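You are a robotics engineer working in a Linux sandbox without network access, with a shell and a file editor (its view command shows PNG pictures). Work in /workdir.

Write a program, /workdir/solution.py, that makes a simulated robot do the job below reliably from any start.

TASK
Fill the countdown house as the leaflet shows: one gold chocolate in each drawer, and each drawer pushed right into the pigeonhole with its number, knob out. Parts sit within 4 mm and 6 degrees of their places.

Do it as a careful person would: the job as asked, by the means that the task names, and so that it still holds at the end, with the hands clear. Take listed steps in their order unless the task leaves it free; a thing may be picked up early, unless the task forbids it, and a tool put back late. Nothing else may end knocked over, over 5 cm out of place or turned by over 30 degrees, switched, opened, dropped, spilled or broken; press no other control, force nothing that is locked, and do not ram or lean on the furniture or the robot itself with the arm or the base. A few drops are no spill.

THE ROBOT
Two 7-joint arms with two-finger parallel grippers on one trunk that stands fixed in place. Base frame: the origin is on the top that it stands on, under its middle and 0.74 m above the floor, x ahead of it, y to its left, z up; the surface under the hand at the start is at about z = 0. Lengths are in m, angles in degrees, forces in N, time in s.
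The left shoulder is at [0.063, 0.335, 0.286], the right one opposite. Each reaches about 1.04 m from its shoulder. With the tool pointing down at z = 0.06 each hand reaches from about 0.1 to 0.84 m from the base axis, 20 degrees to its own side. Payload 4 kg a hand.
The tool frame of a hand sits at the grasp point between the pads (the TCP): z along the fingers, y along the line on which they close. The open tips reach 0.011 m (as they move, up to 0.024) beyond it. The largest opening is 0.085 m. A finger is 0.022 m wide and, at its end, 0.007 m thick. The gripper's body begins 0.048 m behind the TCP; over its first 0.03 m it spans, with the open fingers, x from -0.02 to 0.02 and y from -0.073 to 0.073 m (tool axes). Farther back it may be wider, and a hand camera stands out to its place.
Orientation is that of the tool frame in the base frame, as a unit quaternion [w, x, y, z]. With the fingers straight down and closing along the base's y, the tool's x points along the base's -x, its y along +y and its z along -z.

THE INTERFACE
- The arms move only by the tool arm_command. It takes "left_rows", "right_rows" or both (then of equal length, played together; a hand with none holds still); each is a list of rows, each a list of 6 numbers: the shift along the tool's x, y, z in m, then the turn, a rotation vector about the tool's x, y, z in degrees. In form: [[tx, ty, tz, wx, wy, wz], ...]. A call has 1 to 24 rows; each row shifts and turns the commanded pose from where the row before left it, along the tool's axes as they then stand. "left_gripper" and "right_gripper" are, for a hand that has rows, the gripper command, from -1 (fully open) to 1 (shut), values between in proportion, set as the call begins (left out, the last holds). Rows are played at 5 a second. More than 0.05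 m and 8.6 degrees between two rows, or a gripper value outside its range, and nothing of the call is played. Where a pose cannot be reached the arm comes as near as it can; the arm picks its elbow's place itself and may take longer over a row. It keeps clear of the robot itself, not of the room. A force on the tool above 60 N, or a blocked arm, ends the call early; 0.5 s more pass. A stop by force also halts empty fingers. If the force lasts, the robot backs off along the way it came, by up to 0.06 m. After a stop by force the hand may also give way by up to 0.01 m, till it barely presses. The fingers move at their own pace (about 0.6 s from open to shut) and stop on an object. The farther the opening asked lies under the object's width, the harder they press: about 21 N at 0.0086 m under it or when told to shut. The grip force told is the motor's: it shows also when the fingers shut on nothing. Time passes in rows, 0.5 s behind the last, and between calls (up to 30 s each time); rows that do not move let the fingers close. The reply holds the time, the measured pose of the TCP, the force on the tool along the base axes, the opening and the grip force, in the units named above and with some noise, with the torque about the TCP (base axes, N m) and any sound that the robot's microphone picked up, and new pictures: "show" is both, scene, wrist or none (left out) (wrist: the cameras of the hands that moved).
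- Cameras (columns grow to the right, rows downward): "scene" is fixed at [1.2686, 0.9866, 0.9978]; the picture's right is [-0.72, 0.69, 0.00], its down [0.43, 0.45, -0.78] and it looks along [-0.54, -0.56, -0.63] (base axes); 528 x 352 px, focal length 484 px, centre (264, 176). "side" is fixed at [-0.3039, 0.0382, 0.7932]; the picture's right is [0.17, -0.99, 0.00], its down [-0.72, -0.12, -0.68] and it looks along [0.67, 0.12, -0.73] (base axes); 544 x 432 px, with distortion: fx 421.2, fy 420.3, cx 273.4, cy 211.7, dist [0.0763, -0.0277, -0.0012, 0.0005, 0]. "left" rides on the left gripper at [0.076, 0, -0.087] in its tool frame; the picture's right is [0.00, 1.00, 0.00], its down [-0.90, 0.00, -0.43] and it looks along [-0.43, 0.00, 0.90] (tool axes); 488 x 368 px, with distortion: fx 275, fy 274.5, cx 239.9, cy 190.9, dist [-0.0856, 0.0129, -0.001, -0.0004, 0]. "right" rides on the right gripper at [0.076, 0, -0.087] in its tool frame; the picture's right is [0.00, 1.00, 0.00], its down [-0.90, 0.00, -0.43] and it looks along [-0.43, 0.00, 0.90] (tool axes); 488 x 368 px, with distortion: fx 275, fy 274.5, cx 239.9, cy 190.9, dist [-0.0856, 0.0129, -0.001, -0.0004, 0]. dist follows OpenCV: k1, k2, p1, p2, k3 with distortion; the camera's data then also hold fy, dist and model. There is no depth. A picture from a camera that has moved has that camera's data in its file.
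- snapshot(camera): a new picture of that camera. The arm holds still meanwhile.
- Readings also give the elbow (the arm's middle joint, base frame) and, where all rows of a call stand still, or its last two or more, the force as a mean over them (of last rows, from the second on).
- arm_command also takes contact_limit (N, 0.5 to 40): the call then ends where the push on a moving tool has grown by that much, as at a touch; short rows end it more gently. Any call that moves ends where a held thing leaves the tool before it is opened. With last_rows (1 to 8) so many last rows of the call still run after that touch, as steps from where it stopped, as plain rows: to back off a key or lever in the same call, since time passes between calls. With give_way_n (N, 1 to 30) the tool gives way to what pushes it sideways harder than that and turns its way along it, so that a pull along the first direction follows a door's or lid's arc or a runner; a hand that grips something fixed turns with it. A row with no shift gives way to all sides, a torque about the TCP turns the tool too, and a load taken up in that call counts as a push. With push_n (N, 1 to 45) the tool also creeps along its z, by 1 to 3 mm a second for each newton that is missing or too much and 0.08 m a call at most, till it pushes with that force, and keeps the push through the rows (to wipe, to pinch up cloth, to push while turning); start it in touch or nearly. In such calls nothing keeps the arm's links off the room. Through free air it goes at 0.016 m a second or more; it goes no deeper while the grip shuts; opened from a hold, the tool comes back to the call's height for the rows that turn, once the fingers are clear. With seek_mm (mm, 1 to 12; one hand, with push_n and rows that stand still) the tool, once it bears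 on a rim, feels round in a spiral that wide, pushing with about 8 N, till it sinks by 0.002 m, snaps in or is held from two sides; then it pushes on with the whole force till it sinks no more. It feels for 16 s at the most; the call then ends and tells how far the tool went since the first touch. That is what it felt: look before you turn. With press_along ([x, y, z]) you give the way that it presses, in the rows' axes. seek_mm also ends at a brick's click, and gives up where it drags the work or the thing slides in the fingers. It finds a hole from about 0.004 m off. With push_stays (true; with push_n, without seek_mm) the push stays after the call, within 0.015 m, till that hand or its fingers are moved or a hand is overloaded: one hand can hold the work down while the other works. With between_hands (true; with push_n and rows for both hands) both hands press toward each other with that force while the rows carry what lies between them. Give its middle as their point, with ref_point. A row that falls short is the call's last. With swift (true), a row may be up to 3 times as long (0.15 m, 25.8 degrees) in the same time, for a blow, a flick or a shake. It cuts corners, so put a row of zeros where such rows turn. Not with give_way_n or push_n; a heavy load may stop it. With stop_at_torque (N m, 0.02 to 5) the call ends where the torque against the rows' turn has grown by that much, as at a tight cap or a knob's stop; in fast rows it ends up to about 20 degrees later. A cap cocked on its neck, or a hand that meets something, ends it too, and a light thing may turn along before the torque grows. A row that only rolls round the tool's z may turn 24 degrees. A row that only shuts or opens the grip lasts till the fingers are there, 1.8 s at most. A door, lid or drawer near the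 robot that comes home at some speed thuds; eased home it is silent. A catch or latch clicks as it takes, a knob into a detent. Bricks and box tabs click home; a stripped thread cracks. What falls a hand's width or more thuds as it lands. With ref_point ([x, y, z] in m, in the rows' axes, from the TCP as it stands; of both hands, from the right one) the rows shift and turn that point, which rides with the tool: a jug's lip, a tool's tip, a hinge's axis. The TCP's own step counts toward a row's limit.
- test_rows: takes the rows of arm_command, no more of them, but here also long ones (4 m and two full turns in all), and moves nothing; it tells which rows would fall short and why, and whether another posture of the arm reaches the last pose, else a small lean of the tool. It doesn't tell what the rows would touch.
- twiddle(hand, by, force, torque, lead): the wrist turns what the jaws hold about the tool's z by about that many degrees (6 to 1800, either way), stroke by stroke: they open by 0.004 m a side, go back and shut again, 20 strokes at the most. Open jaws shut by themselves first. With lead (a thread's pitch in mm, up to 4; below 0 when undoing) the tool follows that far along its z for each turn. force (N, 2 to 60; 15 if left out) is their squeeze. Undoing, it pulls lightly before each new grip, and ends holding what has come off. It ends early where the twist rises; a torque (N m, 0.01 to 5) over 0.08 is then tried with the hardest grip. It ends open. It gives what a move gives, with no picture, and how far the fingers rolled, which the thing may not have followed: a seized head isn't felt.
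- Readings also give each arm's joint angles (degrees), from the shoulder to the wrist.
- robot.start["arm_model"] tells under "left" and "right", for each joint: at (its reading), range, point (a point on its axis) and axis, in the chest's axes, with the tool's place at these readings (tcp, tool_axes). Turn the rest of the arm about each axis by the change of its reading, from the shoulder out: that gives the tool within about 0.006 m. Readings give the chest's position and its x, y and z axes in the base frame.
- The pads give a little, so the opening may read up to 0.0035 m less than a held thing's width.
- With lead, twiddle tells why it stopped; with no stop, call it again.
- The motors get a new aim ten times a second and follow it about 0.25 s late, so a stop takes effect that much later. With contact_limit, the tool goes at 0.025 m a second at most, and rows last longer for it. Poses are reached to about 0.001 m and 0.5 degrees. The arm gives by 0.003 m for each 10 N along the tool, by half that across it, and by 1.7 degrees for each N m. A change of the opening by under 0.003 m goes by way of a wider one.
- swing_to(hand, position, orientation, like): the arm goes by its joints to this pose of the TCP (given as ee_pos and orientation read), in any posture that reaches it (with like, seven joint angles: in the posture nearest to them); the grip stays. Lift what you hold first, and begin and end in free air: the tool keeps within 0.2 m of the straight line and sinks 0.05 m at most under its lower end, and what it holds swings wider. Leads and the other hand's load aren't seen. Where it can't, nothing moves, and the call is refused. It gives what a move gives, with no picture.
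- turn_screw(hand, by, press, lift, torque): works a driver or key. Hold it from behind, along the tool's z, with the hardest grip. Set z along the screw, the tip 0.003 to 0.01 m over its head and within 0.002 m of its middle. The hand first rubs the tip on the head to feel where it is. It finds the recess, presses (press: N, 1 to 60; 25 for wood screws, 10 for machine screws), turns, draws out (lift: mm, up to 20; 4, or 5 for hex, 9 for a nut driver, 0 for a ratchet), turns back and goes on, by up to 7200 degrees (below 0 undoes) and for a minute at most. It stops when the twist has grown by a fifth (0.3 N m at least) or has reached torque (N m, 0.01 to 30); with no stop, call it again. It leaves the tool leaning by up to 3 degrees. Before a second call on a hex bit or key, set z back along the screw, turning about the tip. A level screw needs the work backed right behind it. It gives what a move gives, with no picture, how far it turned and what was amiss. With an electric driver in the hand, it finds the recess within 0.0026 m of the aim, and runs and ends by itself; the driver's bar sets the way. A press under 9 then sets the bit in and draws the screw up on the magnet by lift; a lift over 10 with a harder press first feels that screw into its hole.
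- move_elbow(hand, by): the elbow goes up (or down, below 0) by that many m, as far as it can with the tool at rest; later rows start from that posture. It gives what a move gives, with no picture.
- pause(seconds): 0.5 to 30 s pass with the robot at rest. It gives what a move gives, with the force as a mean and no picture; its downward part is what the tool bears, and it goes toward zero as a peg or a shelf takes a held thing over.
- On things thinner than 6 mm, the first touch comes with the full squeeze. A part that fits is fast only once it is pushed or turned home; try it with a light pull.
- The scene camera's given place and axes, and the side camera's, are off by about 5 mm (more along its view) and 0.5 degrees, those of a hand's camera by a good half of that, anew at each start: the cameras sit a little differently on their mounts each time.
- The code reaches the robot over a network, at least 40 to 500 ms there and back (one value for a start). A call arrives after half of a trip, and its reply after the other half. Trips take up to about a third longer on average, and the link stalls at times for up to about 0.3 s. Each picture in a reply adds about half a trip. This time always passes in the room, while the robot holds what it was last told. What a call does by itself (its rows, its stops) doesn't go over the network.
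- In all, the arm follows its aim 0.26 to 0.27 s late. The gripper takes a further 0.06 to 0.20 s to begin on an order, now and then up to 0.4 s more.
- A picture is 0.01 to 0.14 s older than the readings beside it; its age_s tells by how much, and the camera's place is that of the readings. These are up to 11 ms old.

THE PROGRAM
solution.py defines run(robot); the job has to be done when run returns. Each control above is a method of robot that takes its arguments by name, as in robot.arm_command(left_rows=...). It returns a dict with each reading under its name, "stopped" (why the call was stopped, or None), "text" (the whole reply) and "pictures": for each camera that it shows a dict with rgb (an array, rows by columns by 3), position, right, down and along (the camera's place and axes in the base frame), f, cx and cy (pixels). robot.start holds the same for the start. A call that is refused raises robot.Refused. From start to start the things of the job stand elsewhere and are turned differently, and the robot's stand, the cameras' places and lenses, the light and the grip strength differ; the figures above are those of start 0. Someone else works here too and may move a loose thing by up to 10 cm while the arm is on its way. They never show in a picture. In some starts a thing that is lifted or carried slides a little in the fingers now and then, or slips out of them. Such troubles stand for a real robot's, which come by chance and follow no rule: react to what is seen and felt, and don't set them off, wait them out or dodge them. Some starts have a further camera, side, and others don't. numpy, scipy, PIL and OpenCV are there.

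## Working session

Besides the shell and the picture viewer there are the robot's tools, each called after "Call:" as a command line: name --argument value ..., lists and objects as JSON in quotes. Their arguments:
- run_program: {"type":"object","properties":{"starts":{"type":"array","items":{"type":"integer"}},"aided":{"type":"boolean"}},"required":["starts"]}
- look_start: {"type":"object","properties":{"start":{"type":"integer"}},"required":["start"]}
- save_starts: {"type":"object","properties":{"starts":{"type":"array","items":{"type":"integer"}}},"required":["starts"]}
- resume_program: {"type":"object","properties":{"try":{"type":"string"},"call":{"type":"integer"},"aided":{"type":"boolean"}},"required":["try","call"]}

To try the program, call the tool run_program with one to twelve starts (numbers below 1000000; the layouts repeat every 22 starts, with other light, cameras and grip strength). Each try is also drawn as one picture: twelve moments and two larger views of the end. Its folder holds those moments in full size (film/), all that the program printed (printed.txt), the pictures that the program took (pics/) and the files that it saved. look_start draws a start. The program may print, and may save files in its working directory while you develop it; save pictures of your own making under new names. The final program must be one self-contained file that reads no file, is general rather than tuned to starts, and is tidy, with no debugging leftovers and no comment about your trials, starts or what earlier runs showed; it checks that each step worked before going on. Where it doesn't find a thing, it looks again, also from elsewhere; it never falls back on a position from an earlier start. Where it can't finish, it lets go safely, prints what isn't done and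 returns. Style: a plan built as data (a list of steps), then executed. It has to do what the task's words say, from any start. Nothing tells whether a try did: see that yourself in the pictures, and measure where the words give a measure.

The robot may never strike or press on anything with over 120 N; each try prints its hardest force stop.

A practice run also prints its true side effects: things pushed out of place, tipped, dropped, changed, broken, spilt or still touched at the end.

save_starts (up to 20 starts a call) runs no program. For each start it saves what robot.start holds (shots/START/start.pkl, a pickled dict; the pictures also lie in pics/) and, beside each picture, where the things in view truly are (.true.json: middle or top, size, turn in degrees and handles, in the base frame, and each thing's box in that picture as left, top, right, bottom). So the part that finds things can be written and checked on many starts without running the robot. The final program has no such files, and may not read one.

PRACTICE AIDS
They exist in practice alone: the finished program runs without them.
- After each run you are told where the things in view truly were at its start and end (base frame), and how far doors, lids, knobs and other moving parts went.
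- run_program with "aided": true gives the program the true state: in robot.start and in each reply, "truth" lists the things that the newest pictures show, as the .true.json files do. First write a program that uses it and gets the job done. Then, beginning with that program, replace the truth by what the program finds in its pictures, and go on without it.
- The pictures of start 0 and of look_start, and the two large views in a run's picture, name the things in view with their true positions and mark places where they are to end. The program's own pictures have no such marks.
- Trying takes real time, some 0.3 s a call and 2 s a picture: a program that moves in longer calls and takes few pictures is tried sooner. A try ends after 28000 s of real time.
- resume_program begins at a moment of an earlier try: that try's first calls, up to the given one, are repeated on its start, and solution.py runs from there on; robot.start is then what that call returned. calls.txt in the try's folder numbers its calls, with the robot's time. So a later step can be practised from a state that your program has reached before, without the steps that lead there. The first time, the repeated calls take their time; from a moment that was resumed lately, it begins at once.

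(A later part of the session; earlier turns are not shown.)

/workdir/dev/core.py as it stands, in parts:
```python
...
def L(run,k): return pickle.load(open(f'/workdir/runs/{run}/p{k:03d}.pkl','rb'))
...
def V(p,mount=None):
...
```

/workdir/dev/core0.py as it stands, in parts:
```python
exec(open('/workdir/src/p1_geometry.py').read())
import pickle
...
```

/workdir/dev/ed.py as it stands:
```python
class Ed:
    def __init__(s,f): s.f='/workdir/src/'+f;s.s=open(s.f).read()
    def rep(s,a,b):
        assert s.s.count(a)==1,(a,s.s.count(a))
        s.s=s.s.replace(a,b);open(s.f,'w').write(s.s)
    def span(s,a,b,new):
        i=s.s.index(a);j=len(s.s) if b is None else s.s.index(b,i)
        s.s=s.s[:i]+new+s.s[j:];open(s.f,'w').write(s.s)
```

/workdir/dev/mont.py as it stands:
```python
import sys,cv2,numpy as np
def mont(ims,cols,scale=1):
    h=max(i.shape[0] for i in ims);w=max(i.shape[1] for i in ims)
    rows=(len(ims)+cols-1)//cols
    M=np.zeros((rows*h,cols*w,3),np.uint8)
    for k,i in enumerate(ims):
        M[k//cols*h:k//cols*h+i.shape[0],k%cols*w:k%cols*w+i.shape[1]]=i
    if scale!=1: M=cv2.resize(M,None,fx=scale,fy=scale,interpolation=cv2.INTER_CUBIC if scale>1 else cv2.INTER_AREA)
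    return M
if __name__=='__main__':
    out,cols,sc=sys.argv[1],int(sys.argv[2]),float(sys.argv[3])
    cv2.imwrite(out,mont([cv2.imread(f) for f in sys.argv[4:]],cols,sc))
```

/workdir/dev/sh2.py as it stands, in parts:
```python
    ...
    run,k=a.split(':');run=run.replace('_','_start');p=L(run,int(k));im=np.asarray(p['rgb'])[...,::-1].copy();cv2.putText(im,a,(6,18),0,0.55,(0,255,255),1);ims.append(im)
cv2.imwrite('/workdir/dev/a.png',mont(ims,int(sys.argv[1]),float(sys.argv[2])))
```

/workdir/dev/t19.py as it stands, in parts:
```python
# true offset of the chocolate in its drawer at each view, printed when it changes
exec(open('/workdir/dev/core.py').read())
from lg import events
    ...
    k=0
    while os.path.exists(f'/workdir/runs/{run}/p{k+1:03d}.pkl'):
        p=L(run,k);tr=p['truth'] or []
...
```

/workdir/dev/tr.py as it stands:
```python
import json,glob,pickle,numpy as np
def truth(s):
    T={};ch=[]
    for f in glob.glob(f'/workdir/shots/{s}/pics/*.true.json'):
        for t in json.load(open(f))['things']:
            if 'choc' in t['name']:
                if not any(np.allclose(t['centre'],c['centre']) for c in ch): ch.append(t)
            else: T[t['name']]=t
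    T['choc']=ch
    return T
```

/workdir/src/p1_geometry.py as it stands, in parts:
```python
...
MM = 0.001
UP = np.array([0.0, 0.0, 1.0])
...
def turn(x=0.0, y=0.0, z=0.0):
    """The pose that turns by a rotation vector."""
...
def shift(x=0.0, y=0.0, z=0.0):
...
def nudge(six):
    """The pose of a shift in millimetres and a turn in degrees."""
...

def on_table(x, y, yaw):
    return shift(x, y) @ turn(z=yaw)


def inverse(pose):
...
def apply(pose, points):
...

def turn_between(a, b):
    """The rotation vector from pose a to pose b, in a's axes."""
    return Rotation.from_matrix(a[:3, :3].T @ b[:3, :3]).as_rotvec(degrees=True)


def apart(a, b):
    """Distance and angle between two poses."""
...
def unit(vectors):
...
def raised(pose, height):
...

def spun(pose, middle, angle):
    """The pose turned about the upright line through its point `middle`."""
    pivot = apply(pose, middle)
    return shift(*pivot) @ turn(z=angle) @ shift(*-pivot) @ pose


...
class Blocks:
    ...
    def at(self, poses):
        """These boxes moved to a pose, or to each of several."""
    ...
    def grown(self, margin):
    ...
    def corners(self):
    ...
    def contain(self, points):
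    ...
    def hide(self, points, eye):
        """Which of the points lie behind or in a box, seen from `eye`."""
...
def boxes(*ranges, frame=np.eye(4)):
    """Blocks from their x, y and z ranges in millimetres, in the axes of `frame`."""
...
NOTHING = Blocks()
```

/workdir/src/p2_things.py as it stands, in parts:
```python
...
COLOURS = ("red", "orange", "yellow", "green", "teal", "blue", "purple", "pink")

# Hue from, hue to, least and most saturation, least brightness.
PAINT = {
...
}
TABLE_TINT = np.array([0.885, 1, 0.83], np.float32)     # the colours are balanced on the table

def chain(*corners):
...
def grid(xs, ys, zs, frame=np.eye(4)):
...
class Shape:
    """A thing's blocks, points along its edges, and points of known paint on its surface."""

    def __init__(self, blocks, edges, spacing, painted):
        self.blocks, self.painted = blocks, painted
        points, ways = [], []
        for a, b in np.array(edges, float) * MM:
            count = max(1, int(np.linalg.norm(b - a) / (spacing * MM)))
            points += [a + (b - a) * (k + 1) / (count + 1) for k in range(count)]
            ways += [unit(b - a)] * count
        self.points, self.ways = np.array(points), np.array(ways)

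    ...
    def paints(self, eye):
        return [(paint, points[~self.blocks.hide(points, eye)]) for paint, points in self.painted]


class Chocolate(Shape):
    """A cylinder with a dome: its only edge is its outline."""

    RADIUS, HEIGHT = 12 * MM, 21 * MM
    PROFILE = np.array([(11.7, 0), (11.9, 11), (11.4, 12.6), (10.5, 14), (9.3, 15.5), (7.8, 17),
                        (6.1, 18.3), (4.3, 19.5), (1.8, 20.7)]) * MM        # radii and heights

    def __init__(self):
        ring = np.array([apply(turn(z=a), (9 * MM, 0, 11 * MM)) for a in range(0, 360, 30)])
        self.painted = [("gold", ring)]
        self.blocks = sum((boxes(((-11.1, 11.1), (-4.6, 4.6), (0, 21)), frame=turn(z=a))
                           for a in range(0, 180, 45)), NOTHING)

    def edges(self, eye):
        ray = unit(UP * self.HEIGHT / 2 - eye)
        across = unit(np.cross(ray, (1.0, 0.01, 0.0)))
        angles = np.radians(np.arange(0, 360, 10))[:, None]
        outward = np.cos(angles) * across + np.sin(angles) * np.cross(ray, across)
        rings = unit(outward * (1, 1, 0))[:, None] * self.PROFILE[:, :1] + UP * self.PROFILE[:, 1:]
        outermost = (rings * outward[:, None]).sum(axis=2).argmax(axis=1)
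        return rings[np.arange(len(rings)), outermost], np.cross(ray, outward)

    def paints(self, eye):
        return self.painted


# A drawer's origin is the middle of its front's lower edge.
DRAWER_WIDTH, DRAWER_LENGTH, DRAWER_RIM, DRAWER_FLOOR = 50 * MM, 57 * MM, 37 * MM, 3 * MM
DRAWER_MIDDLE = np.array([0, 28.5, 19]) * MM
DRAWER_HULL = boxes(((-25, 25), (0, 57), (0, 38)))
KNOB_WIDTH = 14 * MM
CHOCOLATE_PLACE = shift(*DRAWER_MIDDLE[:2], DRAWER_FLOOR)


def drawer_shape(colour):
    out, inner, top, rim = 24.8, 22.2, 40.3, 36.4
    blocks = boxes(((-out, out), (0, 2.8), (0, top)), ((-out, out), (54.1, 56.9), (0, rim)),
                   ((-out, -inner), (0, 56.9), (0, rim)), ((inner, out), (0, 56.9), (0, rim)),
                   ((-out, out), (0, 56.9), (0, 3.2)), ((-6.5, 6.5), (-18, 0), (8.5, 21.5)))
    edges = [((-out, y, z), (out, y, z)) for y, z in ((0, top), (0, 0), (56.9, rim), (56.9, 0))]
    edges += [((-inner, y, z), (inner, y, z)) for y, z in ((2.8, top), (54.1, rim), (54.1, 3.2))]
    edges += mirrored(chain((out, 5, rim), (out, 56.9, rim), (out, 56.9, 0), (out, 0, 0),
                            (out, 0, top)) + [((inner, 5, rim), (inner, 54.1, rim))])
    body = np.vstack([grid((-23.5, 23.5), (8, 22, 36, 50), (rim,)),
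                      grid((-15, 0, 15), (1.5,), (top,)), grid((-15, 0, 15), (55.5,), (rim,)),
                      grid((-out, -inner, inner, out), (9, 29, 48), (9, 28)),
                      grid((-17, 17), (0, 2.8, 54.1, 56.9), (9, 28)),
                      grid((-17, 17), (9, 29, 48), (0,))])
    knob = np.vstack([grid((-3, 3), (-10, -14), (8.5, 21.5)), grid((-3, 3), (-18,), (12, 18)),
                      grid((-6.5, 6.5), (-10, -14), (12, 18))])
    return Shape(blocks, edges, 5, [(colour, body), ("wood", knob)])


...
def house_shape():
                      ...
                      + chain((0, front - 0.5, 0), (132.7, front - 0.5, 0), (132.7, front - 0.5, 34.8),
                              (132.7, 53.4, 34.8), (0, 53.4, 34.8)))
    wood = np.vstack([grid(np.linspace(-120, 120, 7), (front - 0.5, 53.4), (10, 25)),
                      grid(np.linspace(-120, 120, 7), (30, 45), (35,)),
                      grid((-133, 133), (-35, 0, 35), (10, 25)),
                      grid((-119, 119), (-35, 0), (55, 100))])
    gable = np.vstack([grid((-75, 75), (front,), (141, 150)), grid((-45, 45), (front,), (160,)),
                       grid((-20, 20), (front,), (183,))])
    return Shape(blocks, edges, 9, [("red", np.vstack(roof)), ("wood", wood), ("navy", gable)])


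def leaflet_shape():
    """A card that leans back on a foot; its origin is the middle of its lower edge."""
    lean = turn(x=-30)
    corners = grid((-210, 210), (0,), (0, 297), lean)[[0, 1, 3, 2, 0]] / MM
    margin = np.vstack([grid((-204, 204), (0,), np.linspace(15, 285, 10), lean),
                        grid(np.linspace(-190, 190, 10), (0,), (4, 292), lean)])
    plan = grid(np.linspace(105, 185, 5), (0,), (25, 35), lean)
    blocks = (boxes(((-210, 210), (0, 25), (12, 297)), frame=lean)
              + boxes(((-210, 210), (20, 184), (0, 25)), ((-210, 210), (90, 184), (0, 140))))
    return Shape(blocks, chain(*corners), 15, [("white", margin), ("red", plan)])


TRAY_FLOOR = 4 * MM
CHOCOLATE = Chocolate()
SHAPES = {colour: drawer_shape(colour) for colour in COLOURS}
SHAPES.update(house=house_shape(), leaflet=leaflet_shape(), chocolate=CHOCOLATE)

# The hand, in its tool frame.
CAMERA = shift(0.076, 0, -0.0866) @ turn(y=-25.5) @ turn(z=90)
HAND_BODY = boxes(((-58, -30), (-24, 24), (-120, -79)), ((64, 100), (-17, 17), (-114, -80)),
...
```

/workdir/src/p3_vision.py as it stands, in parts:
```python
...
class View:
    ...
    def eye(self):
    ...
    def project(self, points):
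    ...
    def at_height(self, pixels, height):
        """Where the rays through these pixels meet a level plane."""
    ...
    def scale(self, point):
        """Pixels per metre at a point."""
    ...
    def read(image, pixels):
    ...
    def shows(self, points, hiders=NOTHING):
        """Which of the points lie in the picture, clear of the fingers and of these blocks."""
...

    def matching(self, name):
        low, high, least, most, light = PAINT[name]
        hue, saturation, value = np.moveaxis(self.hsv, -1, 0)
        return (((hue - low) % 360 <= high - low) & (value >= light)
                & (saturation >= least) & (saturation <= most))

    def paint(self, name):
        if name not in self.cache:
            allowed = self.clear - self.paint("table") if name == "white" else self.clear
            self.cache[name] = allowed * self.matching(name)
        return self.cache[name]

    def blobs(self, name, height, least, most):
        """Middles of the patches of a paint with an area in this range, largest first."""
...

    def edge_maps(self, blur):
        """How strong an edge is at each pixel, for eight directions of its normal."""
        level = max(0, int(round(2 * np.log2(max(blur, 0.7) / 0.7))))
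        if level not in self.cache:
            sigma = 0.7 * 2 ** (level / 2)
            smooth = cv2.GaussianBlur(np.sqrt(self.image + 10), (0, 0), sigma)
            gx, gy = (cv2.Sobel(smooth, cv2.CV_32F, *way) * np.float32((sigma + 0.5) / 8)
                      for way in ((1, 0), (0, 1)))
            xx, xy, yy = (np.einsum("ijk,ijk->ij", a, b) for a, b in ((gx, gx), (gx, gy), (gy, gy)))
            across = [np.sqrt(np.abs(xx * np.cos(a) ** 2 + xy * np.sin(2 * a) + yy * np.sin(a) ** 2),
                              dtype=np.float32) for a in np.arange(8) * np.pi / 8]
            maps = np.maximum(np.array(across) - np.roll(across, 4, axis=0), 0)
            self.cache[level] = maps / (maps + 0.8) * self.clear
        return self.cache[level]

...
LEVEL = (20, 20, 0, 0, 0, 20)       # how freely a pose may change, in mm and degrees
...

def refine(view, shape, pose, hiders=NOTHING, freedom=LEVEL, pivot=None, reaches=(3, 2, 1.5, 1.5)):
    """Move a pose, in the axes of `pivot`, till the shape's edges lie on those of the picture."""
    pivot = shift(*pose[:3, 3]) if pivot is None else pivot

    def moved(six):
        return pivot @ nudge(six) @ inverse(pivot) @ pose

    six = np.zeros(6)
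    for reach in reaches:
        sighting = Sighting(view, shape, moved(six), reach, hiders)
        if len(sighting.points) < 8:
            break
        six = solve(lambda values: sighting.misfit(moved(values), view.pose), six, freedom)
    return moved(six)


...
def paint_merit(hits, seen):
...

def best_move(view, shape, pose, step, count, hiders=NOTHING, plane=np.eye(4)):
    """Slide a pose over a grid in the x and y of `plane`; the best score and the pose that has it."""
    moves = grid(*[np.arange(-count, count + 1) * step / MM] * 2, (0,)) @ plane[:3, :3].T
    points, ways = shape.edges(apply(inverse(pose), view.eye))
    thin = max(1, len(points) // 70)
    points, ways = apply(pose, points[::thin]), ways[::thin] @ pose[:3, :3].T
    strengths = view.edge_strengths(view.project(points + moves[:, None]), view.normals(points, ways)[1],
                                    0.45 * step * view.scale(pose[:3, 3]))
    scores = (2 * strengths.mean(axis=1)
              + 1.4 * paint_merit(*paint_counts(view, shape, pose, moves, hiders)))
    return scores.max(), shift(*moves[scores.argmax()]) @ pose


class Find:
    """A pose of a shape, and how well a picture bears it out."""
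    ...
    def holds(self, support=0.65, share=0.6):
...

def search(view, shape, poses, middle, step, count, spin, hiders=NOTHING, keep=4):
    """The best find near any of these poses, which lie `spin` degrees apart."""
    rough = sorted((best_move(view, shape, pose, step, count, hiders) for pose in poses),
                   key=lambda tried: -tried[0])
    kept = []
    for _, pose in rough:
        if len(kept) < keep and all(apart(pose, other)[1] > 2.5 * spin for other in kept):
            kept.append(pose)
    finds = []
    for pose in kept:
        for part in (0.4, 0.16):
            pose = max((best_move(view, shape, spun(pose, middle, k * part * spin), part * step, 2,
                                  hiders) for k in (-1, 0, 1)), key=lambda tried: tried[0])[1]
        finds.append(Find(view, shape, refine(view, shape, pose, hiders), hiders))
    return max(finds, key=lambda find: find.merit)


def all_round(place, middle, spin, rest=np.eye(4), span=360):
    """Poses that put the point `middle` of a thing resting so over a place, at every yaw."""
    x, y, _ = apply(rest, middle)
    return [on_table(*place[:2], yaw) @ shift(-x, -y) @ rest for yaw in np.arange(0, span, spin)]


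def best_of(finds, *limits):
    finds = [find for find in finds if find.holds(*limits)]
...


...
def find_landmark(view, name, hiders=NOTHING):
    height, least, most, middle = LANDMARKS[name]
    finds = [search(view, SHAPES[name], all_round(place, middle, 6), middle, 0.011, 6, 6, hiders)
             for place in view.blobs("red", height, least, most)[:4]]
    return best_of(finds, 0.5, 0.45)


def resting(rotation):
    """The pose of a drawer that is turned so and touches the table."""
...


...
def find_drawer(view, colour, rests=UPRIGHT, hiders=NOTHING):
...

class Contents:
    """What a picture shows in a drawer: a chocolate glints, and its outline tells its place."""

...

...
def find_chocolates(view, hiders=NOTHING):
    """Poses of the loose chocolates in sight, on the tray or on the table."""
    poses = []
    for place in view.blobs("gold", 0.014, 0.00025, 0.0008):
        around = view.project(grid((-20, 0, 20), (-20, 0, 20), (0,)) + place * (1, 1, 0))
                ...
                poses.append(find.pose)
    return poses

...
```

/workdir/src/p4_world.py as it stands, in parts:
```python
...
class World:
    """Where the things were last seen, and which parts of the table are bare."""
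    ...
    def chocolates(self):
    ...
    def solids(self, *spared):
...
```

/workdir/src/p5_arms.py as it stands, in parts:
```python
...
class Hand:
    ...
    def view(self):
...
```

```bash
cd /workdir; cp -r src dev/src_013; cd dev; cat > /tmp/e.py <<'E'
from ed import Ed
e=Ed('p1_geometry.py')
e.rep('''def on_table(x, y, yaw):''','''def six_of(pose):
    return np.r_[pose[:3, 3] / MM, turn_between(np.eye(4), pose)]


def on_table(x, y, yaw):''')
e.rep('''def turn_between(a, b):''','''def tilt_of(direction):
    """The angle between a direction and the vertical."""
    return np.degrees(np.arccos(np.clip(direction[2], -1, 1)))


def turn_between(a, b):''')
e.rep('''def spun(pose, middle, angle):
    """The pose turned about the upright line through its point `middle`."""
    pivot = apply(pose, middle)
    return shift(*pivot) @ turn(z=angle) @ shift(*-pivot) @ pose''','''def spun(pose, middle, angle, axis=UP):
    """The pose turned about a line through its point `middle`."""
    pivot = apply(pose, middle)
    return shift(*pivot) @ turn(*axis * angle) @ shift(*-pivot) @ pose''')

e=Ed('p2_things.py')
e.span('# Hue from,','TABLE_TINT','''# Ranges of: hue from, hue to, least and most saturation, least brightness.
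PAINT = {
    "red": [(-6, 15, 0.36, 1, 0.10)], "orange": [(17, 38, 0.45, 1, 0.15)],
    "yellow": [(40, 66, 0.38, 1, 0.15)], "green": [(102, 138, 0.29, 1, 0.06)],
    "teal": [(155, 198, 0.27, 1, 0.06)], "blue": [(205, 240, 0.25, 1, 0.07)],
    "purple": [(250, 300, 0.20, 1, 0.06)],
    "pink": [(-36, -3, 0.15, 0.62, 0.22), (-40, -17, 0.3, 1, 0.10)],
    "gold": [(24, 54, 0.45, 1, 0.12)], "wood": [(24, 54, 0.22, 0.66, 0.18)],
    "navy": [(180, 250, 0.10, 1, 0.04)], "white": [(-180, 180, 0, 0.22, 0.50)],
    "table": [(66, 160, 0.10, 0.29, 0.20)],
}
''')
e.rep('''        self.blocks, self.painted = blocks, painted
''','''        self.blocks, self.painted, self.middle = blocks, painted, np.array(middle) * MM
''')
e.rep('def __init__(self, blocks, edges, spacing, painted):','def __init__(self, blocks, middle, edges, spacing, painted):')
e.rep('''        return [(paint, points[~self.blocks.hide(points, eye)]) for paint, points in self.painted]
''','''        return [(paint, points[~self.blocks.hide(points, eye)]) for paint, points in self.painted]

    def lowest(self, pose):
        return self.blocks.at(pose).corners()[..., 2].min()

    def resting(self, pose, floor=0.0):
        """The pose moved up or down till the thing touches the floor."""
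        return raised(pose, floor - self.lowest(pose))
''')
e.span('class Chocolate','# A drawer\'s origin','''class Chocolate(Shape):
    """A cylinder with a dome: its edges are its outline and the rim of its base."""

    PROFILE = np.array([(11.7, 0), (11.9, 11), (11.4, 12.6), (10.5, 14), (9.3, 15.5), (7.8, 17),
                        (6.1, 18.3), (4.3, 19.5), (1.8, 20.7)]) * MM        # radii and heights
    CIRCLE = np.array([turn(z=angle)[:3, 0] for angle in range(0, 360, 10)])

    def __init__(self):
        self.middle = np.array([0, 0, 10]) * MM
        self.painted = [("gold", self.CIRCLE[::3] * 8.5 * MM + self.middle)]
        self.blocks = sum((boxes(((-11.1, 11.1), (-4.6, 4.6), (0, 14)), frame=turn(z=a))
                           for a in range(0, 180, 45)), boxes(((-7, 7), (-7, 7), (14, 21))))

    def edges(self, eye):
        ray = unit(self.middle - eye)
        across = unit(np.cross(ray, (1.0, 0.01, 0.0)))
        outward = self.CIRCLE[:, :1] * across + self.CIRCLE[:, 1:2] * np.cross(ray, across)
        rings = unit(outward * (1, 1, 0))[:, None] * self.PROFILE[:, :1] + UP * self.PROFILE[:, 1:]
        outermost = (rings * outward[:, None]).sum(axis=2).argmax(axis=1)
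        rim = self.CIRCLE[(self.CIRCLE @ ray < -0.2) & (ray[2] > 0.2)]
        return (np.vstack([rings[np.arange(len(rings)), outermost], rim * self.PROFILE[0, 0]]),
                np.vstack([np.cross(ray, outward), np.cross(UP, rim)]))

    def paints(self, eye):
        return self.painted

    def lowest(self, pose):
        radii, heights = self.PROFILE.T
        return pose[2, 3] + (heights * pose[2, 2] - radii * np.hypot(*pose[2, :2])).min()

    def width_at(self, height):
        return 2 * np.interp(height, self.PROFILE[:, 1], self.PROFILE[:, 0])


''')
e.span('DRAWER_WIDTH, DRAWER_LENGTH','def drawer_shape','''DRAWER_WIDTH, DRAWER_LENGTH, KNOB_WIDTH = 50 * MM, 57 * MM, 14 * MM
CHOCOLATE_PLACE = shift(0, 28.5 * MM, 3.5 * MM)


''')
e.rep('return Shape(blocks, edges, 5,','return Shape(blocks, (0, 28.5, 19), edges, 5,')
e.rep('return Shape(blocks, edges, 9, [("red", np.vstack(roof)), ("wood", wood), ("navy", gable)])','''return Shape(blocks, (0, -18, 100), edges, 9,
                 [("red", np.vstack(roof)), ("wood", wood), ("navy", gable)])''')
e.rep('return Shape(blocks, chain(*corners), 15,','return Shape(blocks, (0, 75, 130), chain(*corners), 15,')
e.rep('''SHAPES.update(house''','''DRAWER = SHAPES["red"]
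SHAPES.update(house''')
e.rep('''
# The hand, in its tool frame.''','''# How things can come to lie after a fall.
UPRIGHT = [np.eye(4)]
TIPPED_DRAWER = [DRAWER.resting(pose) for pose in (turn(y=90), turn(y=-90), turn(x=-90), turn(x=184),
                                                   turn(x=131))]
TIPPED_CHOCOLATE = [CHOCOLATE.resting(turn(x=angle)) for angle in (90, 126)]

# The hand, in its tool frame.''')

e=Ed('p3_vision.py')
e.span('    def matching','    def paint(self','''    def matching(self, name):
        hue, saturation, value = np.moveaxis(self.hsv, -1, 0)
        return np.any([((hue - low) % 360 <= high - low) & (value >= light)
                       & (saturation >= least) & (saturation <= most)
                       for low, high, least, most, light in PAINT[name]], axis=0)

''')
e.rep('''    def edge_maps(self, blur):''','''    def discs(self, name, height, least, most):
        """Middles of the round patches of a paint with a radius in this range, even where they touch."""
        mask = cv2.morphologyEx(self.paint(name), cv2.MORPH_CLOSE, np.ones((3, 3))).astype(np.uint8)
        outlines, nesting = cv2.findContours(mask, cv2.RETR_CCOMP, cv2.CHAIN_APPROX_SIMPLE)
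        for outline, (*_, parent) in zip(outlines, nesting[0] if outlines else ()):
            if parent >= 0 and cv2.contourArea(outline) < 1500:
                cv2.drawContours(mask, [outline], 0, 1, cv2.FILLED)
        depth = cv2.GaussianBlur(cv2.distanceTransform(mask, cv2.DIST_L2, 5), (0, 0), 0.7)
        peaks = np.argwhere((depth > 1.5) & (depth >= cv2.dilate(depth, np.ones((5, 5)))))
        found = []
        for row, column in sorted(peaks, key=lambda peak: -depth[tuple(peak)]):
            middle = self.at_height((column, row), height)[0]
            if (least <= (depth[row, column] + 0.5) / self.scale(middle) <= most
                    and np.linalg.norm(middle[:2]) < 1.15
                    and all(np.linalg.norm(middle - other) > 2 * least for other in found)):
                found.append(middle)
        return found

    def edge_maps(self, blur):''')
e.span('def refine(','    for reach in reaches','''def refine(view, shape, pose, hiders=NOTHING, freedom=LEVEL, pivot=None, guess=None):
    """Move a pose, in the axes of `pivot`, till the shape's edges lie on those of the picture."""
    pivot = shift(*pose[:3, 3]) if pivot is None else pivot

    def moved(six):
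        return pivot @ nudge(six) @ inverse(pivot) @ pose

    six = np.zeros(6) if guess is None else six_of(inverse(pivot) @ guess @ inverse(pose) @ pivot)
''')
e.rep('for reach in reaches:','for reach in (3, 2, 1.5, 1.5):')
e.rep('hiders=NOTHING, plane=np.eye(4)):','hiders=NOTHING, plane=np.eye(4), paint=1.4):')
e.rep('+ 1.4 * paint_merit(','+ paint * paint_merit(')
e.rep('def search(view, shape, poses, middle, step,','def search(view, shape, poses, step,')
e.rep('''            pose = max((best_move(view, shape, spun(pose, middle, k * part * spin), part * step, 2,
                                  hiders) for k in (-1, 0, 1)), key=lambda tried: tried[0])[1]''','''            pose = max((best_move(view, shape, spun(pose, shape.middle, k * part * spin), part * step,
                                  2, hiders) for k in (-1, 0, 1)), key=lambda tried: tried[0])[1]''')
e.span('def all_round','def best_of','''def all_round(place, middle, spin, rest=np.eye(4)):
    """Poses that put the point `middle` of a thing resting so over a place, at every yaw."""
    x, y, _ = apply(rest, middle)
    return [on_table(*place[:2], yaw) @ shift(-x, -y) @ rest for yaw in range(0, 360, spin)]


''')
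e.rep('all_round(place, middle, 6), middle, 0.011','all_round(place, middle, 6), 0.011')
e.span('def resting(rotation)','class Contents','''def find_drawer(view, colour, rests, hiders):
    finds = [search(view, SHAPES[colour], all_round(place, DRAWER.middle, 10, rest), 0.004, 3, 10, hiders)
             for place in view.blobs(colour, 0.024, 0.0005, 0.008)[:3]
             if not hiders.hide(place, view.eye)[0] for rest in rests]
    return best_of(finds)


def find_again(view, name, pose, hiders=NOTHING, turns=(0,)):
    """The best find close to where a thing was last seen."""
    step, spin = (0.004, 8) if name in COLOURS else (0.008, 3)
    poses = [spun(pose, SHAPES[name].middle, angle + k * spin) for angle in turns for k in (-1, 0, 1)]
    return search(view, SHAPES[name], poses, step, 4, spin, hiders, len(turns))


def find_held(view, shape, pose, tool):
    """A thing in the fingers, which may have slid and turned a little between the pads."""
    pads = tool @ shift(z=0.015) @ turn(x=90)
    freedom, angles = (4, 4, 2, 3, 3, 6), range(-12, 13, 3)
    if shape is CHOCOLATE:
        freedom, angles = (2.5, 2.5, 1, 0, 0, 0), (0,)
    rough = sorted((best_move(view, shape, pads @ turn(z=angle) @ inverse(pads) @ pose, 0.0015, 4,
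                              plane=pads, paint=0) for angle in angles), key=lambda tried: -tried[0])
    finds = [Find(view, shape, refine(view, shape, pose, NOTHING, freedom, pads, guess))
             for guess in [pose] + [guess for _, guess in rough[:4]]]
    return max(finds, key=lambda find: find.support - np.dot(apart(find.pose, pose), (8, 0.004)))


def find_chocolate(view, place, hiders):
    """The chocolate over a place: upright, unless a close picture fits it far better lying."""
    pose = best_move(view, CHOCOLATE, shift(*place), 0.0015, 4, hiders)[1]
    finds = [Find(view, CHOCOLATE, refine(view, CHOCOLATE, pose, hiders, (20, 20, 0, 0, 0, 0)), hiders)]
    if finds[0].support < 0.88 and finds[0].share > 0.9 and view.scale(place) > 1100:
        finds += [search(view, CHOCOLATE, all_round(place, CHOCOLATE.middle, 20, raised(rest, place[2])),
                         0.0015, 3, 20, hiders, 3) for rest in TIPPED_CHOCOLATE]
    return max(finds, key=lambda find: find.support + 0.1 * (find is finds[0]))


''')
e.span('    for place in view.blobs("gold"','    return poses','''    for place in view.discs("gold", 0.014, 0.008, 0.015):
        around = view.project(grid((-20, 0, 20), (-20, 0, 20), (0,)) + place * (1, 1, 0))
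        white, table = (view.read(view.paint(name), around).sum() for name in ("white", "table"))
        if white + table >= 3 and not hiders.hide(place, view.eye)[0]:
            find = find_chocolate(view, np.r_[place[:2], TRAY_FLOOR * (white >= table)], hiders)
            if find.holds(0.6, 0.7):
                poses.append(find.pose)
''')
E
python /tmp/e.py; grep -n "DRAWER_MIDDLE\|DRAWER_RIM\|DRAWER_FLOOR\|DRAWER_HULL\|HEIGHT\|RADIUS" ../src/*.py | grep -v "SAFE_\|HOLE_"
cat > t20.py <<'E'
# chocolate finder against the truth, over the views of runs
exec(open('/workdir/dev/core.py').read())
import os
def hid(p):
    w=World();w.__dict__.update(p['world']);return w.solids(*w.chocolates()),w
for a in sys.argv[1:]:
    run,lo,hi,st=a.split(':');run=run.replace('_','_start');n=miss=0;errs=[];t0=time.time()
    for k in range(int(lo),int(hi),int(st)):
        if not os.path.exists(f'/workdir/runs/{run}/p{k+1:03d}.pkl'): break
        p=L(run,k);v=V(p);H,w=hid(L(run,k+1));F=find_chocolates(v,H)
        tr=[t for t in p['truth'] or [] if 'choc' in t['name'] and t['centre'][2]<0.02]
        for f in F:
            c=apply(f,CHOCOLATE.middle);t=min(tr,key=lambda t:np.linalg.norm(c-t['centre'])) if tr else None
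            d=np.linalg.norm(c-t['centre'])*1000 if t else 99
            if d>15:
                if tilt_of(f[:,2])>10: print(run,k,'extra',c,'tilt',tilt_of(f[:,2]))
                continue
            n+=1;errs.append(d)
            if abs(tilt_of(f[:,2])-t['tilt'])>20 or t['tilt']>20: print(run,k,'tilt %.0f true %d'%(tilt_of(f[:,2]),t['tilt']),'az %.0f'%np.degrees(np.arctan2(f[1,2],f[0,2])),'d %.1f scale %.0f'%(d,v.scale(c)))
        for t in tr:
            c=np.array(t['centre'])
            if all(np.linalg.norm(apply(f,CHOCOLATE.middle)-c)>0.015 for f in F) and v.shows(c+grid((-14,14),(-14,14),(0,)),H).all() and not H.grown(0.02).contain(c)[0]:
                miss+=1;print(run,k,'missed',c,t['tilt'],'scale %.0f'%v.scale(c))
    print(run,'found',n,'missed',miss,'err',np.percentile(errs,[50,90,100]),'%.0fs'%(time.time()-t0))
E
OMP_NUM_THREADS=1 python t20.py 013_1:0:60:1
```

```text
../src/p2_things.py:55:    RADIUS, HEIGHT = 12 * MM, 21 * MM
../src/p2_things.py:66:        ray = unit(UP * self.HEIGHT / 2 - eye)
../src/p2_things.py:79:DRAWER_WIDTH, DRAWER_LENGTH, DRAWER_RIM, DRAWER_FLOOR = 50 * MM, 57 * MM, 37 * MM, 3 * MM
../src/p2_things.py:80:DRAWER_MIDDLE = np.array([0, 28.5, 19]) * MM
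../src/p2_things.py:81:DRAWER_HULL = boxes(((-25, 25), (0, 57), (0, 38)))
../src/p2_things.py:83:CHOCOLATE_PLACE = shift(*DRAWER_MIDDLE[:2], DRAWER_FLOOR)
../src/p3_vision.py:308:            finds.append(search(view, SHAPES[colour], all_round(place, DRAWER_MIDDLE, 10, rest),
../src/p3_vision.py:309:                                DRAWER_MIDDLE, 0.004, 3, 10, hiders))Traceback (most recent call last):
  File "/tmp/e.py", line 1, in <module>
    from ed import Ed
ModuleNotFoundError: No module named 'ed'
Traceback (most recent call last):
  File "/workdir/dev/t20.py", line 13, in <module>
    c=apply(f,CHOCOLATE.middle);t=min(tr,key=lambda t:np.linalg.norm(c-t['centre'])) if tr else None
              ^^^^^^^^^^^^^^^^
AttributeError: 'Chocolate' object has no attribute 'middle'
```

```bash
cd /workdir/dev; PYTHONPATH=. python /tmp/e.py && OMP_NUM_THREADS=1 python t20.py 013_1:0:60:1
```

```text
013_start1 6 missed [0.32 0.14 0.01] 0 scale 767
013_start1 6 missed [0.28 0.18 0.01] 0 scale 768
013_start1 6 missed [0.25 0.22 0.01] 0 scale 770
013_start1 13 extra [ 0.4  -0.13  0.01] tilt 90.0
013_start1 15 missed [ 0.35 -0.06  0.01] 0 scale 1396
013_start1 29 missed [0.43 0.03 0.01] 0 scale 1198
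013_start1 35 extra [ 0.5  -0.13  0.01] tilt 126.0
013_start1 37 tilt 126 true 126 az -66 d 1.1 scale 1795
013_start1 40 missed [ 0.45 -0.08  0.01] 0 scale 1209
013_start1 47 tilt 90 true 126 az 47 d 5.0 scale 1591
013_start1 48 extra [ 0.38 -0.03  0.01] tilt 126.0
013_start1 50 tilt 90 true 126 az 77 d 6.5 scale 1171
013_start1 50 missed [0.33 0.03 0.01] 0 scale 1207
013_start1 54 tilt 0 true 126 az 0 d 1.8 scale 1559
013_start1 55 tilt 0 true 126 az 0 d 1.4 scale 692
013_start1 56 tilt 0 true 126 az 0 d 1.4 scale 1567
013_start1 57 tilt 0 true 126 az 0 d 1.3 scale 688
013_start1 58 tilt 0 true 126 az 0 d 1.5 scale 1555
013_start1 59 tilt 0 true 126 az 0 d 1.2 scale 686
013_start1 found 78 missed 7 err [1.82 6.48 7.51] 3s
```

```bash
cd /workdir/dev; cat > z.py <<'E'
# z.py run:k:x,y,z ... : zoomed crops round a point
exec(open('/workdir/dev/core.py').read())
ims=[]
for a in sys.argv[2:]:
    run,k,c=a.split(':');p=L(run.replace('_','_start'),int(k));v=V(p);c=np.array(eval(c));u=v.project(c);r=int(0.03*v.scale(c))
    im=cv2.getRectSubPix(np.asarray(p['rgb'])[...,::-1].copy(),(2*r,2*r),tuple(u.astype(float)));im=cv2.resize(im,(300,300),interpolation=cv2.INTER_CUBIC);cv2.putText(im,run+':'+k,(4,16),0,0.5,(255,0,0),1);ims.append(im)
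cv2.imwrite('/workdir/dev/a.png',mont(ims,int(sys.argv[1])))
E
c=0.188,0.18,0.015; python z.py 5 013_1:37:$c 013_1:47:$c 013_1:50:$c 013_1:54:$c 013_1:55:$c 013_1:13:0.4,-0.13,0.01 013_1:35:0.5,-0.13,0.01 013_1:6:0.28,0.18,0.01 013_1:50:0.33,0.03,0.01
```

```text
(no output)
```

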